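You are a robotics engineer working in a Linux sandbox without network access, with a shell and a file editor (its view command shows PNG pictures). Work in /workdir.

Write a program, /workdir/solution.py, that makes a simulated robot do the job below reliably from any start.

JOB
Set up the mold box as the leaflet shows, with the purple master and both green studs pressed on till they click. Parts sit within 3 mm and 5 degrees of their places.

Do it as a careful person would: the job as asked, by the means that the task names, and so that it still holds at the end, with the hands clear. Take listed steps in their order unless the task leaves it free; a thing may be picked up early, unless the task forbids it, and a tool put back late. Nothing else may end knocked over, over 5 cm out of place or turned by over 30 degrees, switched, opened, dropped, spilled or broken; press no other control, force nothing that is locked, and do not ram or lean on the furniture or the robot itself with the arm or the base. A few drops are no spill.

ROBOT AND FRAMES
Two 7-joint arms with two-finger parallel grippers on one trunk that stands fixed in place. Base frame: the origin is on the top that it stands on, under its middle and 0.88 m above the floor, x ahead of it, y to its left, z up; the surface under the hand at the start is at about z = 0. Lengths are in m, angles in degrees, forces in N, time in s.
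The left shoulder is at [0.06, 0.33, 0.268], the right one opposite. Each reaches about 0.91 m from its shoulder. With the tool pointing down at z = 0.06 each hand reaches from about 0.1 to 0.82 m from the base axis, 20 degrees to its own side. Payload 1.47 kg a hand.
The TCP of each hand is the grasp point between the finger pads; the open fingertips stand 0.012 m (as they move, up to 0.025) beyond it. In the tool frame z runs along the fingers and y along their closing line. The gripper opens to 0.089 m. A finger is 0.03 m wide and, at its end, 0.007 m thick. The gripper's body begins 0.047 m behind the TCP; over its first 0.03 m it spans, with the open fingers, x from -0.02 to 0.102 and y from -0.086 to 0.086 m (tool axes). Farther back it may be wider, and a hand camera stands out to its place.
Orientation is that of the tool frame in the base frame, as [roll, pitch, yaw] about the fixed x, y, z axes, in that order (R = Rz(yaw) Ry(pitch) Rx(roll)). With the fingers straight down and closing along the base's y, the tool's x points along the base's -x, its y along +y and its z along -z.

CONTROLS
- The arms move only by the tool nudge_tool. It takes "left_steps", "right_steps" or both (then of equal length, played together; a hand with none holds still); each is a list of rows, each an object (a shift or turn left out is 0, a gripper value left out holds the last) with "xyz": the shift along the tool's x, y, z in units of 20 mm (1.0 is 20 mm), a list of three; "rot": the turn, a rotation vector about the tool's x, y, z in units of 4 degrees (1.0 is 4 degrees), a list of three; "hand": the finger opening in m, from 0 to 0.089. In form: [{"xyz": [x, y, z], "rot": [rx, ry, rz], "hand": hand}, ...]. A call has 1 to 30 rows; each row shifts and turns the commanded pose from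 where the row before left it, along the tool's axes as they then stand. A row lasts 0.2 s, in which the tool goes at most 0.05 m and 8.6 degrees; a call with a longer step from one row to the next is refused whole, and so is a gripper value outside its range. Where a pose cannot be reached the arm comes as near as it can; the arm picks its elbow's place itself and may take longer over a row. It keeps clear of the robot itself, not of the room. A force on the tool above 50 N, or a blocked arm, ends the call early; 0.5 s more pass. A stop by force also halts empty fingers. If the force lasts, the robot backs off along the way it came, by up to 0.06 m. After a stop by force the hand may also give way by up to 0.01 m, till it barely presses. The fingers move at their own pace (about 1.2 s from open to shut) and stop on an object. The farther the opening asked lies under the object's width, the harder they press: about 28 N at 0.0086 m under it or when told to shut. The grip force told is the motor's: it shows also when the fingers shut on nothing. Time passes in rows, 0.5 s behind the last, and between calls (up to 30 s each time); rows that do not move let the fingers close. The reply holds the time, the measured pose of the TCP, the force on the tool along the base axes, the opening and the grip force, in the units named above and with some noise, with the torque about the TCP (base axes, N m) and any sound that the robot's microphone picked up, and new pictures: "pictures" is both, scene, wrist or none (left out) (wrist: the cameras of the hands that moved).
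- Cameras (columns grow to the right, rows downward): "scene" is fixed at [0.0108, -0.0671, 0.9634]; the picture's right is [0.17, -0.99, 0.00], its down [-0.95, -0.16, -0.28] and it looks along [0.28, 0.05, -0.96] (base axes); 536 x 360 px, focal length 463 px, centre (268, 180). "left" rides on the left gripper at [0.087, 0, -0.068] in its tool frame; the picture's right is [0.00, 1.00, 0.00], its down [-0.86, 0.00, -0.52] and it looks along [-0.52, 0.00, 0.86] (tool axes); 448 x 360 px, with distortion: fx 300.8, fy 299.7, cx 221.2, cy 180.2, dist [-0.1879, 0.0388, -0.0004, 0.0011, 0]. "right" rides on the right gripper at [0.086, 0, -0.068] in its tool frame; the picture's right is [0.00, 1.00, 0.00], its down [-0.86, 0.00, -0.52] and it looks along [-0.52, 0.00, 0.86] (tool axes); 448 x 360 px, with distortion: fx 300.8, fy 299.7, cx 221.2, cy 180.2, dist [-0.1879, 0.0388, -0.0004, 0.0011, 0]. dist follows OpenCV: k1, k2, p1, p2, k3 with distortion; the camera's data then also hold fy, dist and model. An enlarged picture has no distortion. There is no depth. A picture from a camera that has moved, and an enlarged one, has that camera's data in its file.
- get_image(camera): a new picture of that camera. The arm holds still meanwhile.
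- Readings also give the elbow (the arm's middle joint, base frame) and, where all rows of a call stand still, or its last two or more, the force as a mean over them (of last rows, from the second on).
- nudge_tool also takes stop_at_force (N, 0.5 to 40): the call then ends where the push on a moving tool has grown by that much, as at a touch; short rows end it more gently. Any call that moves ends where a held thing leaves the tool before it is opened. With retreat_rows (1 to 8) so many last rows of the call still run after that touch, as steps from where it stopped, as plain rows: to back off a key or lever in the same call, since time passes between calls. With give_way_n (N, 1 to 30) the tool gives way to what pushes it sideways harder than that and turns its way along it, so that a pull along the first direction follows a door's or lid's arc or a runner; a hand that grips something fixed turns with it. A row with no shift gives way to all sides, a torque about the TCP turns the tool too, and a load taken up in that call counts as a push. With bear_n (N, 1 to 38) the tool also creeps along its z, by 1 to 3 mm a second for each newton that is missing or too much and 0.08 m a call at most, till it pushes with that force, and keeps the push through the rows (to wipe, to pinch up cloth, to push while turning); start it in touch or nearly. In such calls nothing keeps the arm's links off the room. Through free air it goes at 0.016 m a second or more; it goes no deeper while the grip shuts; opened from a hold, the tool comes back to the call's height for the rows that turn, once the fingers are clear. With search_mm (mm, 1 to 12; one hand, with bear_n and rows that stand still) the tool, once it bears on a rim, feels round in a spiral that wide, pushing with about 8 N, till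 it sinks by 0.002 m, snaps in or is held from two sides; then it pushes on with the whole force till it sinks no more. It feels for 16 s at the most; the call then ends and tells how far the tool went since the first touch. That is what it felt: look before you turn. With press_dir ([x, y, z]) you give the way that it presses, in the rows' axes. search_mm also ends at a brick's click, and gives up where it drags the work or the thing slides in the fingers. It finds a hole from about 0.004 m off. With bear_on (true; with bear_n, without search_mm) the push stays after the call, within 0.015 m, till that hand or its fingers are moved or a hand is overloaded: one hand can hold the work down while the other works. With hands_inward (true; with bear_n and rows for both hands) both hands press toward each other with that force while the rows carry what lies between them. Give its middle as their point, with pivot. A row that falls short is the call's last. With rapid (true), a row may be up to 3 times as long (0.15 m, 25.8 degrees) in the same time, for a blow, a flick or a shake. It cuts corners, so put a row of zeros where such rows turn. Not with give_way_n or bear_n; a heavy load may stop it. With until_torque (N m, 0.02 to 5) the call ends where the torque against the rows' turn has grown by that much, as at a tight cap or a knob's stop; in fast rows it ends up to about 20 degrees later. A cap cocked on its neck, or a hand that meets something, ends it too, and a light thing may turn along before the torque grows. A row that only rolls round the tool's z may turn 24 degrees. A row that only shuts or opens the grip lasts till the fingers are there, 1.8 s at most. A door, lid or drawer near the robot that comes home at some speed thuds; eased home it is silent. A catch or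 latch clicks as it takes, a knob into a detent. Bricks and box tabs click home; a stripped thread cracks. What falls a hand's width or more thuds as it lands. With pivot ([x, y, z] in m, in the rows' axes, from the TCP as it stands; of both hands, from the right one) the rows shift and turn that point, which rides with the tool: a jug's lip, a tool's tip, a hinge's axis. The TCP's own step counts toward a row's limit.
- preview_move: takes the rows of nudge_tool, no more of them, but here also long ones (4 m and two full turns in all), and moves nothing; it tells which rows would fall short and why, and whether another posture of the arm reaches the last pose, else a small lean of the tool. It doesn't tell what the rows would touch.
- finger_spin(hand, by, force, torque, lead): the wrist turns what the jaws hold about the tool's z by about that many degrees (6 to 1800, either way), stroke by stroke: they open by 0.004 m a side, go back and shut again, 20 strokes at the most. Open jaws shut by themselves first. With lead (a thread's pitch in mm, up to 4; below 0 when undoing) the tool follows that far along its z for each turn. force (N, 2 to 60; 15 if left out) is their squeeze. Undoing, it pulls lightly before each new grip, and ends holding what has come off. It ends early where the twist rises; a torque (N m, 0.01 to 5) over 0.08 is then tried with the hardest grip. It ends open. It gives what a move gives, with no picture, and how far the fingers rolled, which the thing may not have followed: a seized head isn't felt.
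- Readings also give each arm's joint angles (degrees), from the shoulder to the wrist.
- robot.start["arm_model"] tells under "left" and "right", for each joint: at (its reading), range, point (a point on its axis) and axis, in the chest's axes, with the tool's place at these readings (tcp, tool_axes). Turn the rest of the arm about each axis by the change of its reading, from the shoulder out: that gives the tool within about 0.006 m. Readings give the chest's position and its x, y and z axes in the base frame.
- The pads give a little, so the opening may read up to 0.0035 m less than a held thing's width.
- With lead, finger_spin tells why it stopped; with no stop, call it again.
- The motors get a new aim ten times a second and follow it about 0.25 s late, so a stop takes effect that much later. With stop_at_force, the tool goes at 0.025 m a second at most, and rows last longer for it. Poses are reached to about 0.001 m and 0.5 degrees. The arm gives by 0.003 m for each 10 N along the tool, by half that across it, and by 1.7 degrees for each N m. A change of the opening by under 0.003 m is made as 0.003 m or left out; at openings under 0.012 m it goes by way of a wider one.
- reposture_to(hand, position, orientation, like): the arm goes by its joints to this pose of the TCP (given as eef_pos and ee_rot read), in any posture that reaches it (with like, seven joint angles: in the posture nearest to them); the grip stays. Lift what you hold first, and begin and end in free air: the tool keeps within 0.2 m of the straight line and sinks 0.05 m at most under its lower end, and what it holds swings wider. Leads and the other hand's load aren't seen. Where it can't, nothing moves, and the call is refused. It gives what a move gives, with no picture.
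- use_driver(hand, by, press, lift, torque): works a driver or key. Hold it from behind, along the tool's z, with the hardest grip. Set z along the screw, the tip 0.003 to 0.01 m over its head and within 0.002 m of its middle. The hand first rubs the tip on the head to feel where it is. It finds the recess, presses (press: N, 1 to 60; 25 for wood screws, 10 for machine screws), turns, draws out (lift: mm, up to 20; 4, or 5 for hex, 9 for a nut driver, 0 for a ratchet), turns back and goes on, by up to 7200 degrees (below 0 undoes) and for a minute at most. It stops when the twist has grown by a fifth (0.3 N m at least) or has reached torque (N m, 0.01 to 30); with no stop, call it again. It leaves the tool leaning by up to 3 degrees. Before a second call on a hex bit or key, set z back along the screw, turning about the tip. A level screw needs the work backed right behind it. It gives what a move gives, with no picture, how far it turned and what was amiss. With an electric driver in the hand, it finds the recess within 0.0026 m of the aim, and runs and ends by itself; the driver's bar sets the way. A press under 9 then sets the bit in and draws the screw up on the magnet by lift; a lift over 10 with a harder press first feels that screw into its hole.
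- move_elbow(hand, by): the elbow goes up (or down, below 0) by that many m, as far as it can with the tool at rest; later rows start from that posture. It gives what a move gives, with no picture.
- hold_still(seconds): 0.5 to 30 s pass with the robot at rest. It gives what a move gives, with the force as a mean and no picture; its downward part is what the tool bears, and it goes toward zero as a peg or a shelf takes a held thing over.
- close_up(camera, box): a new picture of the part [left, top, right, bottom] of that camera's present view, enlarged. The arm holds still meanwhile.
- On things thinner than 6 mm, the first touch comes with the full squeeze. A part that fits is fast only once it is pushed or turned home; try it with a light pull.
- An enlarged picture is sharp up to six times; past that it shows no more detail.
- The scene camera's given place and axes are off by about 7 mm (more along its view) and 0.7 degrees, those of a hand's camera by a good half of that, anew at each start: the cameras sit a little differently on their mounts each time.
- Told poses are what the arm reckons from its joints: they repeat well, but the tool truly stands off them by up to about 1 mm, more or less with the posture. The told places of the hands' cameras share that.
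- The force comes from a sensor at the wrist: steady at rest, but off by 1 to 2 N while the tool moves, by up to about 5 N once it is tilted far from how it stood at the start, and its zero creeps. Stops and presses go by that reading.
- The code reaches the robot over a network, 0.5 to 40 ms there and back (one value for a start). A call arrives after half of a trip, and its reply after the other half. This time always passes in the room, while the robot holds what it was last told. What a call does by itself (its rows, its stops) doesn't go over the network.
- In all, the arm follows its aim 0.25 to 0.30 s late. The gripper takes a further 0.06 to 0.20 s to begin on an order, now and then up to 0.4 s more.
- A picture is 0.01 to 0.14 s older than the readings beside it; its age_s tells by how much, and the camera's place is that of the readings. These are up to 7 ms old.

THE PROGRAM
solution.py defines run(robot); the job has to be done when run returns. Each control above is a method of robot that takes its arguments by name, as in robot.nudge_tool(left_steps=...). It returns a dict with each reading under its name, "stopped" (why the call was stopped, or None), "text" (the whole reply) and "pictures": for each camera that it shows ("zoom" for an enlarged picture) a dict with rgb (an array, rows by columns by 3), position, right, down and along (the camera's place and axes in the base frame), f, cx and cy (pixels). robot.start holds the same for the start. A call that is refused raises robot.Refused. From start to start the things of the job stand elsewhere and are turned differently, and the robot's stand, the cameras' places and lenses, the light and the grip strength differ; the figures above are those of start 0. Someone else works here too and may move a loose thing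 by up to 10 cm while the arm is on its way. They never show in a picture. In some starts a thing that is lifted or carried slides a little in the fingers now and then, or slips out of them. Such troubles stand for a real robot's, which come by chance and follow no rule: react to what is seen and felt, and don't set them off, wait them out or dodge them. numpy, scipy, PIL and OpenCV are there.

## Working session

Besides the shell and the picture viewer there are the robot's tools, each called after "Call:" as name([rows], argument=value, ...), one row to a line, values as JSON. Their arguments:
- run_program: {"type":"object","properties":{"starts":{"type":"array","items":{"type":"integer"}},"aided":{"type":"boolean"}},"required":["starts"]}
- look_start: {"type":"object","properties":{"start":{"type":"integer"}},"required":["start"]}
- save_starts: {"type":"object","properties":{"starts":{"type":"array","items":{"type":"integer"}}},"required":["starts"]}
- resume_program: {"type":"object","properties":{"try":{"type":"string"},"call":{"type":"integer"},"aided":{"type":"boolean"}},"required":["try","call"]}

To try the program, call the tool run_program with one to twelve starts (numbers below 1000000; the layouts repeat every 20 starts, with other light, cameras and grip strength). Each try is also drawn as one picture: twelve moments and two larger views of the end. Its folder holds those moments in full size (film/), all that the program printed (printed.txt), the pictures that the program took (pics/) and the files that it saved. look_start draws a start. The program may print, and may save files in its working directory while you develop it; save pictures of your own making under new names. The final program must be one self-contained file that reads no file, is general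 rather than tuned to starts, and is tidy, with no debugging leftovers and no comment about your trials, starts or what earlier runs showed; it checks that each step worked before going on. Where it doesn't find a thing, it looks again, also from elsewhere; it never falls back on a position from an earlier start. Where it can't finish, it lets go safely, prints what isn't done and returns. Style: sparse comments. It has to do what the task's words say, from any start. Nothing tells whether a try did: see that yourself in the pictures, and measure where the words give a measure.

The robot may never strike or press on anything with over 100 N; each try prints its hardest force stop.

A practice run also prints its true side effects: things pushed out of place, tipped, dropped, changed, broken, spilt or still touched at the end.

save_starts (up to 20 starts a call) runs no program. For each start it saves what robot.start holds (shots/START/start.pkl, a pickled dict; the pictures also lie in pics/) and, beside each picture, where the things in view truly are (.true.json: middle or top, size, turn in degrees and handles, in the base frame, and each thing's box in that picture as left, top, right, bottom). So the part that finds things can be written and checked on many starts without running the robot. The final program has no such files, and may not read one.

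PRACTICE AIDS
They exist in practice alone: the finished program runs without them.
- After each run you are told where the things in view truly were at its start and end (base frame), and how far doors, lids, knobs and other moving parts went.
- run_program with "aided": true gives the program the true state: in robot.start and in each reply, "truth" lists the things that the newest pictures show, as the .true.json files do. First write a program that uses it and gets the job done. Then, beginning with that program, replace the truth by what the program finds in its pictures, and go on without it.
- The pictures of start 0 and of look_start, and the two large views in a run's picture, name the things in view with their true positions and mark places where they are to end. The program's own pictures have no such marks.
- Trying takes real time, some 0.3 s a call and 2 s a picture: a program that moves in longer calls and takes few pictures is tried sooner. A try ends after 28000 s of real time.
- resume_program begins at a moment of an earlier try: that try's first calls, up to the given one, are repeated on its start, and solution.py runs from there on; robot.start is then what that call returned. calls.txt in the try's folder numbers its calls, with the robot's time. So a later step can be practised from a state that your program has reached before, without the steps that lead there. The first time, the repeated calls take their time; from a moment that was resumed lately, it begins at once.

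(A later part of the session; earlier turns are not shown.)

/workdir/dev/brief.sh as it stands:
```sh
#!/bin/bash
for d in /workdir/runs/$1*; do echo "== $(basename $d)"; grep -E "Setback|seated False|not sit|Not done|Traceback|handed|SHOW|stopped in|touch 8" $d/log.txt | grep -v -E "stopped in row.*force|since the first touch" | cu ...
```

Call:
run_program(starts=[123,128,129,130,131,132,133,134,135,136,137,138])

```text
start 123: the program ran to its end; ended at 563 s after 373 calls; force stops 0; side effects: none; picture: runs/041_start123/film.png
truly, at the start (base frame, m): grooved base middle [0.207, 0.052, 0.022], turned 113.0 degrees; blue wall middle [0.228, 0.3, 0.036], turned 2.0 degrees; orange wall middle [0.277, -0.149, 0.036], turned 2.0 degrees; blue wall middle [0.23, 0.24, 0.036], turned 2.0 degrees; orange wall middle [0.279, -0.209, 0.036], turned 2.0 degrees; paperweight master middle [0.308, 0.195, 0.023], turned -66.0 degrees; locating stud middle [0.257, 0.333, 0.016], turned 88.0 degrees; mold box leaflet middle [0.489, -0.014, 0.133], turned -88.0 degrees; ultraviolet lamp middle [0.418, -0.37, 0.048], turned -90.0 degrees; paint shaker rubber cup middle [0.453, 0.28, 0.082], slid to -0.0 (shut 0.0, open 0.004); ultraviolet lamp tray middle [0.375, -0.37, 0.019], slid to 0.0 (shut 0.0, open 0.13); paint shaker plug middle [0.673, 0.2, 0.24], turned -90.0 degrees; paint shaker middle [0.453, 0.28, 0.035], turned -90.0 degrees; resin stirrer head middle [0.396, 0.5, 0.299], slid to 0.0 (shut 0.0, open 0.11); mold making board middle [0.256, 0.046, 0.01], turned -88.0 degrees; resin stirrer paddle middle [0.348, 0.5, 0.184], turned to 0.0 degrees (shut 0.0, open 360.0)
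truly, at the end (base frame, m): grooved base middle [0.207, 0.052, 0.022], turned 113.0 degrees; blue wall middle [0.244, 0.068, 0.048], turned -67.0 degrees; orange wall middle [0.224, 0.016, 0.048], turned 23.0 degrees; blue wall middle [0.171, 0.037, 0.048], turned -67.0 degrees; orange wall middle [0.192, 0.09, 0.048], turned 23.0 degrees; paperweight master middle [0.207, 0.052, 0.041], turned -51.0 degrees; locating stud middle [0.241, 0.039, 0.036], turned -57.0 degrees; locating stud middle [0.174, 0.066, 0.036], turned 90.0 degrees; ink bottle middle [0.565, -0.347, 0.578], turned -108.0 degrees; ink bottle middle [0.568, -0.3, 0.578], turned -110.0 degrees; ink bottle middle [0.567, -0.395, 0.578], turned -112.0 degrees; ink bottle middle [0.569, -0.254, 0.578], turned -58.0 degrees; ink bottle middle [0.566, -0.443, 0.578], turned -91.0 degrees; ink bottle middle [0.567, -0.202, 0.578], turned -100.0 degrees; resin stirrer head middle [0.396, 0.5, 0.299], slid to 0.0 (shut 0.0, open 0.11)
truly, parts that move: paint shaker rubber cup slides from 0 (shut) to 4 (open) mm: -0 at the start, -0 to -0 on the way, -0 at the end; ultraviolet lamp tray slides from 0 (shut) to 130 (open) mm: 0 at the start, 0 to 0 on the way, 0 at the end; resin stirrer head slides from 0 (shut) to 110 (open) mm: 0 at the start, 0 to 0 on the way, 0 at the end; resin stirrer paddle turns from 0 (shut) to 360 (open) degrees: 0 at the start, 0 to 0 on the way, 0 at the end; resin stirrer power switch turns from 0 (shut) to 40 (open) degrees: -0 at the start, -0 to -0 on the way, -0 at the end; resin bench first stack first drawer slides from 0 (shut) to 380 (open) mm: 0 at the start, 0 to 0 on the way, 0 at the end; ultraviolet lamp start button slides from 0 (shut) to 3 (open) mm: -0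 at the start, -0 to -0 on the way, -0 at the end
The mold box is set up.
END calls 373 views 66 cpu 35

start 128: the program ran to its end; ended at 714 s after 468 calls; force stops 0; side effects: none; picture: runs/041_start128/film.png
truly, at the start (base frame, m): grooved base middle [0.296, 0.041, 0.022], turned -90.0 degrees; blue wall middle [0.26, 0.296, 0.036], turned 0.0 degrees; orange wall middle [0.297, -0.154, 0.036], turned 0.0 degrees; blue wall middle [0.26, 0.236, 0.036], turned 0.0 degrees; orange wall middle [0.297, -0.214, 0.036], turned 0.0 degrees; paperweight master middle [0.172, 0.171, 0.02], turned 29.0 degrees; locating stud middle [0.154, 0.099, 0.007], turned -122.0 degrees; locating stud middle [0.352, -0.06, 0.016], turned -61.0 degrees; paint shaker plug middle [0.673, 0.2, 0.24], turned -90.0 degrees; mold box leaflet middle [0.507, -0.023, 0.133], turned -90.0 degrees; ultraviolet lamp middle [0.418, -0.37, 0.048], turned -90.0 degrees; ultraviolet lamp start button middle [0.368, -0.435, 0.1], slid to -0.0 (shut 0.0, open 0.003); paint shaker rubber cup middle [0.453, 0.28, 0.082], slid to -0.0 (shut 0.0, open 0.004); paint shaker cord middle [0.627, 0.217, 0.062]; ultraviolet lamp tray middle [0.375, -0.37, 0.019], slid to 0.0 (shut 0.0, open 0.13); paint shaker middle [0.453, 0.28, 0.035], turned -90.0 degrees
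truly, at the end (base frame, m): grooved base middle [0.297, 0.041, 0.022], turned -89.0 degrees; blue wall middle [0.256, 0.041, 0.048], turned 91.0 degrees; orange wall middle [0.297, 0.002, 0.048], turned 0.0 degrees; blue wall middle [0.336, 0.042, 0.048], turned 91.0 degrees; orange wall middle [0.295, 0.082, 0.048], turned 1.0 degrees; paperweight master middle [0.297, 0.041, 0.041], turned -52.0 degrees; locating stud middle [0.322, 0.016, 0.036], turned 26.0 degrees; locating stud middle [0.271, 0.067, 0.036], turned 60.0 degrees; ink bottle middle [0.565, -0.347, 0.578], turned -108.0 degrees; ink bottle middle [0.568, -0.3, 0.578], turned -110.0 degrees; ink bottle middle [0.567, -0.395, 0.578], turned -112.0 degrees; ink bottle middle [0.569, -0.254, 0.578], turned -58.0 degrees; ink bottle middle [0.566, -0.443, 0.578], turned -91.0 degrees; ink bottle middle [0.567, -0.202, 0.578], turned -100.0 degrees
truly, parts that move: ultraviolet lamp start button slides from 0 (shut) to 3 (open) mm: -0 at the start, -0 to -0 on the way, -0 at the end; paint shaker rubber cup slides from 0 (shut) to 4 (open) mm: -0 at the start, -0 to -0 on the way, -0 at the end; ultraviolet lamp tray slides from 0 (shut) to 130 (open) mm: 0 at the start, 0 to 0 on the way, 0 at the end; resin stirrer power switch turns from 0 (shut) to 40 (open) degrees: -0 at the start, -0 to -0 on the way, -0 at the end; resin stirrer paddle turns from 0 (shut) to 360 (open) degrees: 0 at the start, 0 to 0 on the way, 0 at the end
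The mold box is set up.
END calls 468 views 87 cpu 35

start 129: the program ran to its end; ended at 485 s after 337 calls; force stops 0; side effects: none; picture: runs/041_start129/film.png
truly, at the start (base frame, m): grooved base middle [0.207, 0.021, 0.022], turned 22.0 degrees; blue wall middle [0.255, 0.266, 0.036], turned -1.0 degrees; orange wall middle [0.285, -0.185, 0.036], turned -1.0 degrees; blue wall middle [0.255, 0.206, 0.036], turned -1.0 degrees; orange wall middle [0.284, -0.245, 0.036], turned -1.0 degrees; paperweight master middle [0.178, -0.225, 0.023], turned -106.0 degrees; locating stud middle [0.331, 0.03, 0.016], turned 110.0 degrees; paint shaker rubber cup middle [0.453, 0.23, 0.082], slid to -0.0 (shut 0.0, open 0.004); mold box leaflet middle [0.517, -0.06, 0.133], turned -92.0 degrees; ultraviolet lamp middle [0.418, -0.42, 0.048], turned -90.0 degrees; paint shaker plug middle [0.673, 0.15, 0.24], turned -90.0 degrees; ultraviolet lamp tray middle [0.375, -0.42, 0.019], slid to 0.0 (shut 0.0, open 0.13); paint shaker middle [0.453, 0.23, 0.035], turned -90.0 degrees; resin stirrer head middle [0.396, 0.45, 0.299], slid to 0.0 (shut 0.0, open 0.11); mold making board middle [0.273, 0.01, 0.01], turned -91.0 degrees; resin stirrer paddle middle [0.348, 0.45, 0.184], turned to 0.0 degrees (shut 0.0, open 360.0)
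truly, at the end (base frame, m): grooved base middle [0.223, 0.022, 0.022], turned 21.0 degrees; blue wall middle [0.237, -0.016, 0.048], turned 21.0 degrees; orange wall middle [0.185, 0.007, 0.048], turned -69.0 degrees; blue wall middle [0.208, 0.059, 0.048], turned 21.0 degrees; orange wall middle [0.26, 0.035, 0.048], turned -69.0 degrees; paperweight master middle [0.223, 0.022, 0.041], turned -60.0 degrees; locating stud middle [0.208, -0.011, 0.036], turned -13.0 degrees; locating stud middle [0.237, 0.055, 0.036], turned -61.0 degrees; ink bottle middle [0.568, -0.35, 0.578], turned -110.0 degrees; ink bottle middle [0.569, -0.304, 0.578], turned -58.0 degrees; ink bottle middle [0.565, -0.397, 0.578], turned -108.0 degrees; ink bottle middle [0.567, -0.252, 0.578], turned -100.0 degrees; ink bottle middle [0.567, -0.445, 0.578], turned -112.0 degrees; ink bottle middle [0.566, -0.493, 0.578], turned -91.0 degrees; resin stirrer head middle [0.396, 0.45, 0.299], slid to 0.0 (shut 0.0, open 0.11)
truly, parts that move: paint shaker rubber cup slides from 0 (shut) to 4 (open) mm: -0 at the start, -0 to -0 on the way, -0 at the end; ultraviolet lamp tray slides from 0 (shut) to 130 (open) mm: 0 at the start, 0 to 0 on the way, 0 at the end; resin stirrer head slides from 0 (shut) to 110 (open) mm: 0 at the start, 0 to 0 on the way, 0 at the end; resin stirrer paddle turns from 0 (shut) to 360 (open) degrees: 0 at the start, 0 to 0 on the way, 0 at the end; resin stirrer power switch turns from 0 (shut) to 40 (open) degrees: -0 at the start, -0 to -0 on the way, -0 at the end; ultraviolet lamp start button slides from 0 (shut) to 3 (open) mm: -0 at the start, -0 to -0 on the way, -0 at the end
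The mold box is set up.
END calls 337 views 65 cpu 23

start 130: the program ran to its end; ended at 543 s after 370 calls; force stops 0; side effects: none; picture: runs/041_start130/film.png
truly, at the start (base frame, m): grooved base middle [0.231, 0.007, 0.022], turned 83.0 degrees; blue wall middle [0.263, 0.267, 0.036], turned -2.0 degrees; orange wall middle [0.281, -0.184, 0.036], turned -2.0 degrees; blue wall middle [0.261, 0.207, 0.036], turned -2.0 degrees; orange wall middle [0.279, -0.244, 0.036], turned -2.0 degrees; paperweight master middle [0.282, -0.309, 0.014], turned -1.0 degrees; locating stud middle [0.137, 0.149, 0.007], turned -114.0 degrees; locating stud middle [0.298, -0.151, 0.016], turned 93.0 degrees; paint shaker rubber cup middle [0.453, 0.23, 0.082], slid to -0.0 (shut 0.0, open 0.004); paint shaker plug middle [0.673, 0.15, 0.24], turned -90.0 degrees; ultraviolet lamp middle [0.418, -0.42, 0.048], turned -90.0 degrees; paint shaker middle [0.453, 0.23, 0.035], turned -90.0 degrees; paint shaker cord middle [0.627, 0.167, 0.062]; mold box leaflet middle [0.516, -0.067, 0.133], turned -91.0 degrees; ultraviolet lamp tray middle [0.375, -0.42, 0.019], slid to 0.0 (shut 0.0, open 0.13); resin stirrer head middle [0.396, 0.45, 0.299], slid to 0.0 (shut 0.0, open 0.11)
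truly, at the end (base frame, m): grooved base middle [0.231, 0.007, 0.022], turned 83.0 degrees; blue wall middle [0.271, 0.002, 0.048], turned 83.0 degrees; orange wall middle [0.226, -0.032, 0.048], turned -7.0 degrees; blue wall middle [0.192, 0.013, 0.048], turned 83.0 degrees; orange wall middle [0.236, 0.047, 0.048], turned -7.0 degrees; paperweight master middle [0.231, 0.007, 0.041], turned 12.0 degrees; locating stud middle [0.209, 0.036, 0.036], turned 62.0 degrees; locating stud middle [0.253, -0.021, 0.036], turned -78.0 degrees; ink bottle middle [0.568, -0.35, 0.578], turned -110.0 degrees; ink bottle middle [0.569, -0.304, 0.578], turned -58.0 degrees; ink bottle middle [0.565, -0.397, 0.578], turned -108.0 degrees; ink bottle middle [0.567, -0.252, 0.578], turned -100.0 degrees; ink bottle middle [0.567, -0.445, 0.578], turned -112.0 degrees; ink bottle middle [0.566, -0.493, 0.578], turned -91.0 degrees; resin stirrer head middle [0.396, 0.45, 0.299], slid to 0.0 (shut 0.0, open 0.11)
truly, parts that move: paint shaker rubber cup slides from 0 (shut) to 4 (open) mm: -0 at the start, -0 to -0 on the way, -0 at the end; ultraviolet lamp tray slides from 0 (shut) to 130 (open) mm: 0 at the start, 0 to 0 on the way, 0 at the end; resin stirrer head slides from 0 (shut) to 110 (open) mm: 0 at the start, 0 to 0 on the way, 0 at the end; resin stirrer paddle turns from 0 (shut) to 360 (open) degrees: 0 at the start, 0 to 0 on the way, 0 at the end; resin stirrer power switch turns from 0 (shut) to 40 (open) degrees: -0 at the start, -0 to -0 on the way, -0 at the end; resin bench first stack first drawer slides from 0 (shut) to 380 (open) mm: 0 at the start, 0 to 0 on the way, 0 at the end; ultraviolet lamp start button slides from 0 (shut) to 3 (open) mm: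 -0 at the start, -0 to -0 on the way, -0 at the end; resin bench first stack second drawer slides from 0 (shut) to 380 (open) mm: 0 at the start, 0 to 0 on the way, 0 at the end
The mold box is set up.
END calls 370 views 70 cpu 22

start 131: the program ran to its end; ended at 626 s after 427 calls; force stops 0; side effects: none; picture: runs/041_start131/film.png
truly, at the start (base frame, m): grooved base middle [0.302, 0.001, 0.022], turned -4.0 degrees; blue wall middle [0.26, 0.351, 0.036], turned -2.0 degrees; orange wall middle [0.276, -0.1, 0.036], turned -2.0 degrees; blue wall middle [0.258, 0.291, 0.036], turned -2.0 degrees; orange wall middle [0.274, -0.16, 0.036], turned -2.0 degrees; paperweight master middle [0.191, -0.01, 0.023], turned 98.0 degrees; locating stud middle [0.344, 0.182, 0.016], turned 112.0 degrees; locating stud middle [0.181, 0.074, 0.016], turned 75.0 degrees; ultraviolet lamp middle [0.418, -0.32, 0.048], turned -90.0 degrees; ultraviolet lamp start button middle [0.368, -0.385, 0.1], slid to -0.0 (shut 0.0, open 0.003); ultraviolet lamp tray middle [0.375, -0.32, 0.019], slid to 0.0 (shut 0.0, open 0.13); mold box leaflet middle [0.498, 0.026, 0.133], turned -89.0 degrees; paint shaker rubber cup middle [0.453, 0.33, 0.082], slid to -0.0 (shut 0.0, open 0.004); mold making board middle [0.27, 0.096, 0.01], turned -92.0 degrees; paint shaker plug middle [0.673, 0.25, 0.24], turned -90.0 degrees; ultraviolet lamp cord middle [0.625, -0.397, 0.061]
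truly, at the end (base frame, m): grooved base middle [0.301, 0.0, 0.022], turned -4.0 degrees; blue wall middle [0.304, 0.04, 0.048], turned -4.0 degrees; orange wall middle [0.341, -0.002, 0.048], turned 86.0 degrees; blue wall middle [0.298, -0.039, 0.048], turned -4.0 degrees; orange wall middle [0.261, 0.003, 0.048], turned 86.0 degrees; paperweight master middle [0.301, 0.0, 0.041], turned 137.0 degrees; locating stud middle [0.328, 0.024, 0.036], turned -154.0 degrees; locating stud middle [0.274, -0.024, 0.036], turned 133.0 degrees; ink bottle middle [0.567, -0.345, 0.578], turned -112.0 degrees; ink bottle middle [0.565, -0.297, 0.578], turned -108.0 degrees; ink bottle middle [0.566, -0.393, 0.578], turned -91.0 degrees; ink bottle middle [0.568, -0.25, 0.578], turned -110.0 degrees; ink bottle middle [0.569, -0.204, 0.578], turned -58.0 degrees; ink bottle middle [0.567, -0.152, 0.578], turned -100.0 degrees
truly, parts that move: ultraviolet lamp start button slides from 0 (shut) to 3 (open) mm: -0 at the start, -0 to -0 on the way, -0 at the end; ultraviolet lamp tray slides from 0 (shut) to 130 (open) mm: 0 at the start, 0 to 0 on the way, 0 at the end; paint shaker rubber cup slides from 0 (shut) to 4 (open) mm: -0 at the start, -0 to -0 on the way, -0 at the end; resin stirrer head slides from 0 (shut) to 110 (open) mm: 0 at the start, 0 to 0 on the way, 0 at the end; resin stirrer paddle turns from 0 (shut) to 360 (open) degrees: 0 at the start, 0 to 0 on the way, 0 at the end; resin stirrer power switch turns from 0 (shut) to 40 (open) degrees: -0 at the start, -0 to -0 on the way, -0 at the end; resin bench first stack first drawer slides from 0 (shut) to 380 (open) mm: 0 at the start, 0 to 0 on the way, 0 at the end; resin bench first stack second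 drawer slides from 0 (shut) to 380 (open) mm: 0 at the start, 0 to 0 on the way, 0 at the end
The mold box is set up.
END calls 427 views 87 cpu 24

start 132: the program ran to its end; ended at 481 s after 334 calls; force stops 0; side effects: none; picture: runs/041_start132/film.png
truly, at the start (base frame, m): grooved base middle [0.269, -0.043, 0.022], turned -85.0 degrees; blue wall middle [0.213, 0.208, 0.036], turned 5.0 degrees; orange wall middle [0.284, -0.238, 0.036], turned 5.0 degrees; blue wall middle [0.218, 0.148, 0.036], turned 5.0 degrees; orange wall middle [0.289, -0.297, 0.036], turned 5.0 degrees; paperweight master middle [0.182, -0.241, 0.023], turned 43.0 degrees; locating stud middle [0.276, 0.079, 0.016], turned 78.0 degrees; locating stud middle [0.281, -0.268, 0.016], turned -19.0 degrees; paint shaker rubber cup middle [0.453, 0.18, 0.082], slid to -0.0 (shut 0.0, open 0.004); mold box leaflet middle [0.504, -0.115, 0.133], turned -92.0 degrees; ultraviolet lamp middle [0.418, -0.47, 0.048], turned -90.0 degrees; paint shaker middle [0.453, 0.18, 0.035], turned -90.0 degrees; ultraviolet lamp start button middle [0.368, -0.535, 0.1], slid to -0.0 (shut 0.0, open 0.003); paint shaker cord middle [0.627, 0.117, 0.062]; ultraviolet lamp tray middle [0.375, -0.47, 0.019], slid to 0.0 (shut 0.0, open 0.13); mold making board middle [0.254, -0.045, 0.01], turned -85.0 degrees
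truly, at the end (base frame, m): grooved base middle [0.269, -0.044, 0.022], turned -85.0 degrees; blue wall middle [0.309, -0.04, 0.048], turned -85.0 degrees; orange wall middle [0.273, -0.083, 0.048], turned 5.0 degrees; blue wall middle [0.229, -0.047, 0.048], turned -85.0 degrees; orange wall middle [0.265, -0.004, 0.048], turned 5.0 degrees; paperweight master middle [0.269, -0.044, 0.041], turned 73.0 degrees; locating stud middle [0.241, -0.021, 0.036], turned 100.0 degrees; locating stud middle [0.296, -0.067, 0.036], turned -85.0 degrees; ink bottle middle [0.567, -0.302, 0.578], turned -100.0 degrees; ink bottle middle [0.569, -0.353, 0.578], turned -58.0 degrees; ink bottle middle [0.568, -0.4, 0.578], turned -110.0 degrees; ink bottle middle [0.565, -0.447, 0.578], turned -108.0 degrees; ink bottle middle [0.567, -0.495, 0.578], turned -112.0 degrees; ink bottle middle [0.567, -0.543, 0.578], turned -91.0 degrees
truly, parts that move: paint shaker rubber cup slides from 0 (shut) to 4 (open) mm: -0 at the start, -0 to -0 on the way, -0 at the end; ultraviolet lamp start button slides from 0 (shut) to 3 (open) mm: -0 at the start, -0 to -0 on the way, -0 at the end; ultraviolet lamp tray slides from 0 (shut) to 130 (open) mm: 0 at the start, 0 to 0 on the way, 0 at the end; resin stirrer paddle turns from 0 (shut) to 360 (open) degrees: 0 at the start, 0 to 0 on the way, 0 at the end; resin bench first stack first drawer slides from 0 (shut) to 380 (open) mm: 0 at the start, 0 to 0 on the way, 0 at the end
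The mold box is set up.
END calls 334 views 67 cpu 33

start 133: the program ran to its end; ended at 480 s after 337 calls; force stops 0; side effects: none; picture: runs/041_start133/film.png
truly, at the start (base frame, m): grooved base middle [0.178, 0.125, 0.022], turned 11.0 degrees; blue wall middle [0.232, 0.32, 0.036], turned 3.0 degrees; orange wall middle [0.287, -0.128, 0.036], turned 3.0 degrees; blue wall middle [0.234, 0.26, 0.036], turned 3.0 degrees; orange wall middle [0.29, -0.188, 0.036], turned 3.0 degrees; paperweight master middle [0.199, 0.006, 0.023], turned -37.0 degrees; locating stud middle [0.305, 0.172, 0.016], turned -117.0 degrees; locating stud middle [0.176, -0.135, 0.016], turned 108.0 degrees; mold box leaflet middle [0.519, -0.02, 0.133], turned -87.0 degrees; paint shaker rubber cup middle [0.453, 0.28, 0.082], slid to -0.0 (shut 0.0, open 0.004); ultraviolet lamp middle [0.418, -0.37, 0.048], turned -90.0 degrees; paint shaker plug middle [0.673, 0.2, 0.24], turned -90.0 degrees; paint shaker middle [0.453, 0.28, 0.035], turned -90.0 degrees; ultraviolet lamp tray middle [0.375, -0.37, 0.019], slid to 0.0 (shut 0.0, open 0.13); resin stirrer paddle middle [0.348, 0.5, 0.184], turned to 0.0 degrees (shut 0.0, open 360.0); ultraviolet lamp start button middle [0.368, -0.435, 0.1], slid to -0.0 (shut 0.0, open 0.003)
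truly, at the end (base frame, m): grooved base middle [0.209, 0.126, 0.022], turned 14.0 degrees; blue wall middle [0.219, 0.088, 0.048], turned 14.0 degrees; orange wall middle [0.17, 0.117, 0.048], turned -76.0 degrees; blue wall middle [0.2, 0.166, 0.048], turned 14.0 degrees; orange wall middle [0.248, 0.137, 0.048], turned 104.0 degrees; paperweight master middle [0.209, 0.126, 0.041], turned -8.0 degrees; locating stud middle [0.228, 0.157, 0.036], turned -46.0 degrees; locating stud middle [0.19, 0.096, 0.036], turned -70.0 degrees; ink bottle middle [0.565, -0.347, 0.578], turned -108.0 degrees; ink bottle middle [0.568, -0.3, 0.578], turned -110.0 degrees; ink bottle middle [0.567, -0.395, 0.578], turned -112.0 degrees; ink bottle middle [0.569, -0.254, 0.578], turned -58.0 degrees; ink bottle middle [0.566, -0.443, 0.578], turned -91.0 degrees; ink bottle middle [0.567, -0.202, 0.578], turned -100.0 degrees
truly, parts that move: paint shaker rubber cup slides from 0 (shut) to 4 (open) mm: -0 at the start, -0 to -0 on the way, -0 at the end; ultraviolet lamp tray slides from 0 (shut) to 130 (open) mm: 0 at the start, 0 to 0 on the way, 0 at the end; resin stirrer paddle turns from 0 (shut) to 360 (open) degrees: 0 at the start, 0 to 0 on the way, 0 at the end; ultraviolet lamp start button slides from 0 (shut) to 3 (open) mm: -0 at the start, -0 to -0 on the way, -0 at the end; resin stirrer power switch turns from 0 (shut) to 40 (open) degrees: -0 at the start, -0 to -0 on the way, -0 at the end; resin bench first stack first drawer slides from 0 (shut) to 380 (open) mm: 0 at the start, 0 to 0 on the way, 0 at the end; resin bench first stack second drawer slides from 0 (shut) to 380 (open) mm: 0 at the start, 0 to 0 on the way, 0 at the end
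The mold box is set up.
END calls 337 views 68 cpu 16

start 134: the program ran to its end; ended at 566 s after 371 calls; force stops 0; side effects: none; picture: runs/041_start134/film.png
truly, at the start (base frame, m): grooved base middle [0.295, 0.099, 0.022], turned -91.0 degrees; blue wall middle [0.262, 0.355, 0.036], turned -1.0 degrees; orange wall middle [0.292, -0.095, 0.036], turned -1.0 degrees; blue wall middle [0.262, 0.295, 0.036], turned -1.0 degrees; orange wall middle [0.291, -0.155, 0.036], turned -1.0 degrees; paperweight master middle [0.171, 0.026, 0.021], turned 74.0 degrees; locating stud middle [0.331, 0.192, 0.016], turned 12.0 degrees; paint shaker rubber cup middle [0.453, 0.33, 0.082], slid to -0.0 (shut 0.0, open 0.004); paint shaker plug middle [0.673, 0.25, 0.24], turned -90.0 degrees; resin stirrer head middle [0.397, 0.55, 0.299], slid to 0.0 (shut 0.0, open 0.11); paint shaker middle [0.453, 0.33, 0.035], turned -90.0 degrees; ultraviolet lamp middle [0.418, -0.32, 0.048], turned -90.0 degrees; resin stirrer paddle middle [0.348, 0.55, 0.184], turned to 0.0 degrees (shut 0.0, open 360.0); ultraviolet lamp start button middle [0.368, -0.385, 0.1], slid to -0.0 (shut 0.0, open 0.003); mold box leaflet middle [0.528, 0.03, 0.133], turned -87.0 degrees; ultraviolet lamp tray middle [0.375, -0.32, 0.019], slid to 0.0 (shut 0.0, open 0.13)
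truly, at the end (base frame, m): grooved base middle [0.295, 0.098, 0.022], turned -90.0 degrees; blue wall middle [0.335, 0.098, 0.048], turned 90.0 degrees; orange wall middle [0.295, 0.058, 0.048], turned 0.0 degrees; blue wall middle [0.255, 0.099, 0.048], turned 90.0 degrees; orange wall middle [0.295, 0.138, 0.048], turned 179.0 degrees; paperweight master middle [0.295, 0.098, 0.041], turned 135.0 degrees; locating stud middle [0.269, 0.124, 0.036], turned -139.0 degrees; locating stud middle [0.32, 0.072, 0.036], turned -91.0 degrees; ink bottle middle [0.567, -0.345, 0.578], turned -112.0 degrees; ink bottle middle [0.565, -0.297, 0.578], turned -108.0 degrees; ink bottle middle [0.566, -0.393, 0.578], turned -91.0 degrees; ink bottle middle [0.568, -0.25, 0.578], turned -110.0 degrees; ink bottle middle [0.569, -0.204, 0.578], turned -58.0 degrees; ink bottle middle [0.567, -0.152, 0.578], turned -100.0 degrees
truly, parts that move: paint shaker rubber cup slides from 0 (shut) to 4 (open) mm: -0 at the start, -0 to -0 on the way, -0 at the end; resin stirrer head slides from 0 (shut) to 110 (open) mm: 0 at the start, 0 to 0 on the way, 0 at the end; resin stirrer paddle turns from 0 (shut) to 360 (open) degrees: 0 at the start, 0 to 0 on the way, 0 at the end; ultraviolet lamp start button slides from 0 (shut) to 3 (open) mm: -0 at the start, -0 to -0 on the way, -0 at the end; ultraviolet lamp tray slides from 0 (shut) to 130 (open) mm: 0 at the start, 0 to 0 on the way, 0 at the end; resin stirrer power switch turns from 0 (shut) to 40 (open) degrees: -0 at the start, -0 to -0 on the way, -0 at the end
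The mold box is set up.
END calls 371 views 66 cpu 34

start 135: the program ran to its end; ended at 469 s after 324 calls; force stops 0; side effects: none; picture: runs/041_start135/film.png
truly, at the start (base frame, m): grooved base middle [0.238, -0.059, 0.022], turned 91.0 degrees; blue wall middle [0.26, 0.305, 0.036], turned -1.0 degrees; orange wall middle [0.285, -0.146, 0.036], turned -1.0 degrees; blue wall middle [0.259, 0.245, 0.036], turned -1.0 degrees; orange wall middle [0.284, -0.206, 0.036], turned -1.0 degrees; paperweight master middle [0.179, 0.075, 0.023], turned -129.0 degrees; locating stud middle [0.356, -0.071, 0.016], turned 30.0 degrees; locating stud middle [0.328, 0.2, 0.016], turned -4.0 degrees; mold box leaflet middle [0.52, -0.013, 0.133], turned -88.0 degrees; ultraviolet lamp start button middle [0.368, -0.435, 0.1], slid to -0.0 (shut 0.0, open 0.003); paint shaker plug middle [0.673, 0.2, 0.24], turned -90.0 degrees; ultraviolet lamp middle [0.418, -0.37, 0.048], turned -90.0 degrees; ultraviolet lamp tray middle [0.375, -0.37, 0.019], slid to 0.0 (shut 0.0, open 0.13); paint shaker rubber cup middle [0.453, 0.28, 0.082], slid to -0.0 (shut 0.0, open 0.004); paint shaker cord middle [0.627, 0.217, 0.062]; mold making board middle [0.275, 0.05, 0.01], turned -91.0 degrees
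truly, at the end (base frame, m): grooved base middle [0.239, -0.059, 0.022], turned 91.0 degrees; blue wall middle [0.278, -0.058, 0.048], turned -90.0 degrees; orange wall middle [0.239, -0.099, 0.048], turned 1.0 degrees; blue wall middle [0.198, -0.06, 0.048], turned -90.0 degrees; orange wall middle [0.239, -0.019, 0.048], turned 1.0 degrees; paperweight master middle [0.239, -0.059, 0.041], turned -159.0 degrees; locating stud middle [0.213, -0.034, 0.036], turned 37.0 degrees; locating stud middle [0.264, -0.084, 0.036], turned 70.0 degrees; ink bottle middle [0.565, -0.347, 0.578], turned -108.0 degrees; ink bottle middle [0.568, -0.3, 0.578], turned -110.0 degrees; ink bottle middle [0.567, -0.395, 0.578], turned -112.0 degrees; ink bottle middle [0.569, -0.254, 0.578], turned -58.0 degrees; ink bottle middle [0.566, -0.443, 0.578], turned -91.0 degrees; ink bottle middle [0.567, -0.202, 0.578], turned -100.0 degrees
truly, parts that move: ultraviolet lamp start button slides from 0 (shut) to 3 (open) mm: -0 at the start, -0 to -0 on the way, -0 at the end; ultraviolet lamp tray slides from 0 (shut) to 130 (open) mm: 0 at the start, 0 to 0 on the way, 0 at the end; paint shaker rubber cup slides from 0 (shut) to 4 (open) mm: -0 at the start, -0 to -0 on the way, -0 at the end; resin stirrer head slides from 0 (shut) to 110 (open) mm: 0 at the start, 0 to 0 on the way, 0 at the end; resin stirrer paddle turns from 0 (shut) to 360 (open) degrees: 0 at the start, 0 to 0 on the way, 0 at the end; resin stirrer power switch turns from 0 (shut) to 40 (open) degrees: -0 at the start, -0 to -0 on the way, -0 at the end; resin bench first stack first drawer slides from 0 (shut) to 380 (open) mm: 0 at the start, 0 to 0 on the way, 0 at the end
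The mold box is set up.
END calls 324 views 63 cpu 21

start 136: the program ran to its end; ended at 471 s after 347 calls; force stops 0; side effects: none; picture: runs/041_start136/film.png
truly, at the start (base frame, m): grooved base middle [0.168, 0.1, 0.022], turned -86.0 degrees; blue wall middle [0.215, 0.345, 0.036], turned 0.0 degrees; orange wall middle [0.249, -0.105, 0.036], turned 0.0 degrees; blue wall middle [0.215, 0.285, 0.036], turned 0.0 degrees; orange wall middle [0.249, -0.165, 0.036], turned 0.0 degrees; paperweight master middle [0.257, -0.03, 0.023], turned 97.0 degrees; locating stud middle [0.269, 0.23, 0.016], turned -63.0 degrees; locating stud middle [0.229, 0.39, 0.007], turned 168.0 degrees; mold box leaflet middle [0.46, 0.041, 0.133], turned -90.0 degrees; paint shaker plug middle [0.623, 0.25, 0.24], turned -90.0 degrees; paint shaker rubber cup middle [0.403, 0.33, 0.082], slid to -0.0 (shut 0.0, open 0.004); resin stirrer head middle [0.347, 0.55, 0.299], slid to 0.0 (shut 0.0, open 0.11); paint shaker middle [0.403, 0.33, 0.035], turned -90.0 degrees; resin stirrer paddle middle [0.298, 0.55, 0.184], turned to 0.0 degrees (shut 0.0, open 360.0); ultraviolet lamp middle [0.368, -0.32, 0.048], turned -90.0 degrees; paint shaker cord middle [0.577, 0.267, 0.062]
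truly, at the end (base frame, m): grooved base middle [0.183, 0.1, 0.022], turned -85.0 degrees; blue wall middle [0.224, 0.103, 0.048], turned 95.0 degrees; orange wall middle [0.188, 0.06, 0.048], turned 5.0 degrees; blue wall middle [0.144, 0.096, 0.048], turned 95.0 degrees; orange wall middle [0.181, 0.139, 0.048], turned 5.0 degrees; paperweight master middle [0.183, 0.1, 0.041], turned 126.0 degrees; locating stud middle [0.156, 0.123, 0.036], turned -43.0 degrees; locating stud middle [0.211, 0.076, 0.036], turned -113.0 degrees; ink bottle middle [0.517, -0.345, 0.578], turned -112.0 degrees; ink bottle middle [0.515, -0.297, 0.578], turned -108.0 degrees; ink bottle middle [0.516, -0.393, 0.578], turned -91.0 degrees; ink bottle middle [0.518, -0.25, 0.578], turned -110.0 degrees; ink bottle middle [0.519, -0.204, 0.578], turned -58.0 degrees; ink bottle middle [0.517, -0.152, 0.578], turned -100.0 degrees
truly, parts that move: paint shaker rubber cup slides from 0 (shut) to 4 (open) mm: -0 at the start, -0 to -0 on the way, -0 at the end; resin stirrer head slides from 0 (shut) to 110 (open) mm: 0 at the start, 0 to 0 on the way, 0 at the end; resin stirrer paddle turns from 0 (shut) to 360 (open) degrees: 0 at the start, 0 to 0 on the way, 0 at the end; resin stirrer power switch turns from 0 (shut) to 40 (open) degrees: -0 at the start, -0 to -0 on the way, -0 at the end; ultraviolet lamp start button slides from 0 (shut) to 3 (open) mm: -0 at the start, -0 to -0 on the way, -0 at the end; ultraviolet lamp tray slides from 0 (shut) to 130 (open) mm: 0 at the start, 0 to 0 on the way, 0 at the end; resin bench first stack first drawer slides from 0 (shut) to 380 (open) mm: 0 at the start, 0 to 0 on the way, 0 at the end
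The mold box is set up.
END calls 347 views 65 cpu 26

start 137: the program ran to its end; ended at 587 s after 391 calls; force stops 0; side effects: none; picture: runs/041_start137/film.png
truly, at the start (base frame, m): grooved base middle [0.274, 0.112, 0.022], turned -92.0 degrees; blue wall middle [0.248, 0.368, 0.036], turned -2.0 degrees; orange wall middle [0.266, -0.083, 0.036], turned -2.0 degrees; blue wall middle [0.246, 0.308, 0.036], turned -2.0 degrees; orange wall middle [0.264, -0.143, 0.036], turned -2.0 degrees; paperweight master middle [0.314, -0.045, 0.023], turned 6.0 degrees; locating stud middle [0.209, 0.215, 0.016], turned 75.0 degrees; locating stud middle [0.292, 0.001, 0.016], turned -25.0 degrees; mold box leaflet middle [0.525, 0.045, 0.133], turned -89.0 degrees; paint shaker rubber cup middle [0.453, 0.33, 0.082], slid to -0.0 (shut 0.0, open 0.004); paint shaker plug middle [0.673, 0.25, 0.24], turned -90.0 degrees; ultraviolet lamp middle [0.418, -0.32, 0.048], turned -90.0 degrees; paint shaker middle [0.453, 0.33, 0.035], turned -90.0 degrees; resin stirrer paddle middle [0.348, 0.55, 0.184], turned to 0.0 degrees (shut 0.0, open 360.0); ultraviolet lamp tray middle [0.375, -0.32, 0.019], slid to 0.0 (shut 0.0, open 0.13); ultraviolet lamp start button middle [0.368, -0.385, 0.1], slid to -0.0 (shut 0.0, open 0.003)
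truly, at the end (base frame, m): grooved base middle [0.274, 0.113, 0.022], turned -92.0 degrees; blue wall middle [0.315, 0.111, 0.048], turned -92.0 degrees; orange wall middle [0.274, 0.073, 0.048], turned -2.0 degrees; blue wall middle [0.235, 0.114, 0.048], turned 88.0 degrees; orange wall middle [0.276, 0.153, 0.048], turned -2.0 degrees; paperweight master middle [0.274, 0.113, 0.041], turned 51.0 degrees; locating stud middle [0.299, 0.086, 0.036], turned -72.0 degrees; locating stud middle [0.25, 0.139, 0.036], turned -68.0 degrees; ink bottle middle [0.565, -0.297, 0.578], turned -108.0 degrees; ink bottle middle [0.567, -0.345, 0.578], turned -112.0 degrees; ink bottle middle [0.566, -0.393, 0.578], turned -91.0 degrees; ink bottle middle [0.568, -0.25, 0.578], turned -110.0 degrees; ink bottle middle [0.569, -0.204, 0.578], turned -58.0 degrees; ink bottle middle [0.567, -0.152, 0.578], turned -100.0 degrees
truly, parts that move: paint shaker rubber cup slides from 0 (shut) to 4 (open) mm: -0 at the start, -0 to -0 on the way, -0 at the end; resin stirrer paddle turns from 0 (shut) to 360 (open) degrees: 0 at the start, 0 to 0 on the way, 0 at the end; ultraviolet lamp tray slides from 0 (shut) to 130 (open) mm: 0 at the start, 0 to 0 on the way, 0 at the end; ultraviolet lamp start button slides from 0 (shut) to 3 (open) mm: -0 at the start, -0 to -0 on the way, -0 at the end; resin stirrer power switch turns from 0 (shut) to 40 (open) degrees: -0 at the start, -0 to -0 on the way, -0 at the end
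The mold box is set up.
END calls 391 views 69 cpu 20

start 138: the program ran to its end; ended at 518 s after 346 calls; force stops 0; side effects: none; picture: runs/041_start138/film.png
truly, at the start (base frame, m): grooved base middle [0.31, 0.018, 0.022], turned 17.0 degrees; blue wall middle [0.265, 0.245, 0.036], turned 0.0 degrees; orange wall middle [0.299, -0.205, 0.036], turned 0.0 degrees; blue wall middle [0.265, 0.185, 0.036], turned 0.0 degrees; orange wall middle [0.299, -0.265, 0.036], turned 0.0 degrees; paperweight master middle [0.188, -0.2, 0.023], turned -56.0 degrees; locating stud middle [0.165, 0.243, 0.009], turned -173.0 degrees; locating stud middle [0.232, -0.148, 0.016], turned 65.0 degrees; paint shaker rubber cup middle [0.453, 0.23, 0.082], slid to -0.0 (shut 0.0, open 0.004); ultraviolet lamp middle [0.418, -0.42, 0.048], turned -90.0 degrees; mold box leaflet middle [0.505, -0.07, 0.133], turned -90.0 degrees; ultraviolet lamp start button middle [0.368, -0.485, 0.1], slid to -0.0 (shut 0.0, open 0.003); paint shaker plug middle [0.673, 0.15, 0.24], turned -90.0 degrees; ultraviolet lamp tray middle [0.375, -0.42, 0.019], slid to 0.0 (shut 0.0, open 0.13); resin stirrer head middle [0.396, 0.45, 0.299], slid to 0.0 (shut 0.0, open 0.11); paint shaker middle [0.453, 0.23, 0.035], turned -90.0 degrees
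truly, at the end (base frame, m): grooved base middle [0.31, 0.017, 0.022], turned 17.0 degrees; blue wall middle [0.323, -0.021, 0.048], turned 17.0 degrees; orange wall middle [0.273, 0.006, 0.048], turned 107.0 degrees; blue wall middle [0.3, 0.056, 0.048], turned 17.0 degrees; orange wall middle [0.349, 0.028, 0.048], turned -73.0 degrees; paperweight master middle [0.31, 0.017, 0.041], turned -41.0 degrees; locating stud middle [0.293, -0.014, 0.036], turned 41.0 degrees; locating stud middle [0.328, 0.049, 0.036], turned -130.0 degrees; ink bottle middle [0.568, -0.35, 0.578], turned -110.0 degrees; ink bottle middle [0.569, -0.304, 0.578], turned -58.0 degrees; ink bottle middle [0.565, -0.397, 0.578], turned -108.0 degrees; ink bottle middle [0.567, -0.252, 0.578], turned -100.0 degrees; ink bottle middle [0.567, -0.445, 0.578], turned -112.0 degrees; ink bottle middle [0.566, -0.493, 0.578], turned -91.0 degrees; resin stirrer head middle [0.396, 0.45, 0.299], slid to 0.0 (shut 0.0, open 0.11)
truly, parts that move: paint shaker rubber cup slides from 0 (shut) to 4 (open) mm: -0 at the start, -0 to -0 on the way, -0 at the end; ultraviolet lamp start button slides from 0 (shut) to 3 (open) mm: -0 at the start, -0 to -0 on the way, -0 at the end; ultraviolet lamp tray slides from 0 (shut) to 130 (open) mm: 0 at the start, 0 to 0 on the way, 0 at the end; resin stirrer head slides from 0 (shut) to 110 (open) mm: 0 at the start, 0 to 0 on the way, 0 at the end; resin stirrer paddle turns from 0 (shut) to 360 (open) degrees: 0 at the start, 0 to 0 on the way, 0 at the end; resin stirrer power switch turns from 0 (shut) to 40 (open) degrees: -0 at the start, -0 to -0 on the way, -0 at the end
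The mold box is set up.
END calls 346 views 63 cpu 25
```

```bash
cd /workdir/dev; rm -rf src_041; cp -r src src_041; ./brief.sh 041; grep -l leant /workdir/runs/041*/log.txt; ls /workdir/runs/041_start138; cat endcheck.py | head -40
```

```text
== 041_start123
   refused 0 picks 11 wall-touches 4
== 041_start128
      #123 nudge_tool ['stopped in row 14 (right hand): the held thing left the tool; the commanded pose is now the measured one']
Setback: the stud slipped out of the fingers
      #270 nudge_tool ['stopped in row 6 (right hand): the held thing left the tool; the commanded pose is now the measured one']
Setback: the blue wall slipped out of the fingers
Setback: out of reach
  handed over #341 left 0.006
      #365 nudge_tool ['stopped in row 8 (left hand): the held thing left the tool; the commanded pose is now the measured one']
Setback: the blue wall slipped out of the fingers
   refused 0 picks 13 wall-touches 4
== 041_start129
   refused 0 picks 10 wall-touches 4
== 041_start130
      #76 nudge_tool ['stopped in row 6 (left hand): the held thing left the tool; the commanded pose is now the measured one']
Setback: the master slipped out of the fingers
Setback: the stud slipped out of the fingers
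   refused 0 picks 9 wall-touches 5
== 041_start131
Setback: the fingers met something at the master
Setback: the stud slipped out of the fingers
Setback: the stud slipped out of the fingers
Setback: the stud slipped out of the fingers
      #353 nudge_tool ['stopped in row 7 (right hand): the held thing left the tool; the commanded pose is now the measured one']
Setback: the orange wall slipped out of the fingers
   refused 0 picks 12 wall-touches 5
== 041_start132
Setback: the stud is not where it was
   refused 1 picks 10 wall-touches 6
== 041_start133
      #230 nudge_tool ['stopped in row 6 (right hand): the held thing left the tool; the commanded pose is now the measured one']
Setback: the blue wall slipped out of the fingers
   refused 0 picks 9 wall-touches 5
== 041_start134
   refused 0 picks 11 wall-touches 4
== 041_start135
   refused 0 picks 10 wall-touches 4
== 041_start136
   refused 0 picks 10 wall-touches 4
== 041_start137
      #74 nudge_tool ['stopped in row 8 (right hand): the held thing left the tool; the commanded pose is now the measured one']
Setback: the master slipped out of the fingers
      #230 nudge_tool ['stopped in row 5 (right hand): the held thing left the tool; the commanded pose is now the measured one']
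Setback: the blue wall slipped out of the fingers
   refused 0 picks 9 wall-touches 4
== 041_start138
   refused 5 picks 10 wall-touches 4
calls.txt
film
film.png
log.txt
moves.txt
pics
printed.txt
solution.py
start.pkl
states.pkl
views.pkl
import sys,glob,pickle,numpy as np,os
for d in sorted(glob.glob('/workdir/runs/%s*'%sys.argv[1])):
    f=d+'/views.pkl'
    if not os.path.exists(f): continue
    tr=pickle.load(open(f,'rb'))[-1]['truth']
    b=[t for t in tr if t['name']=='grooved base'][0]; a=np.radians(b['yaw']); R=np.array([[np.cos(a),np.sin(a)],[-np.sin(a),np.cos(a)]])
    out=[]
    for t in tr:
        if t['name'] in('blue wall','orange wall','locating stud','paperweight master'):
            p=R@(np.array(t['centre'][:2])-b['centre'][:2])*1000
            w={'b':(0,40,48),'o':(40,0,48),'l':(25,25,36),'p':(0,0,41)}[t['name'][0]]
            out.append('%s%.1f/%d'%(t['name'][0],np.linalg.norm(np.r_[np.abs(p),t['centre'][2]*1000]-w),t['tilt']))
    print(os.path.basename(d),' '.join(out))
```

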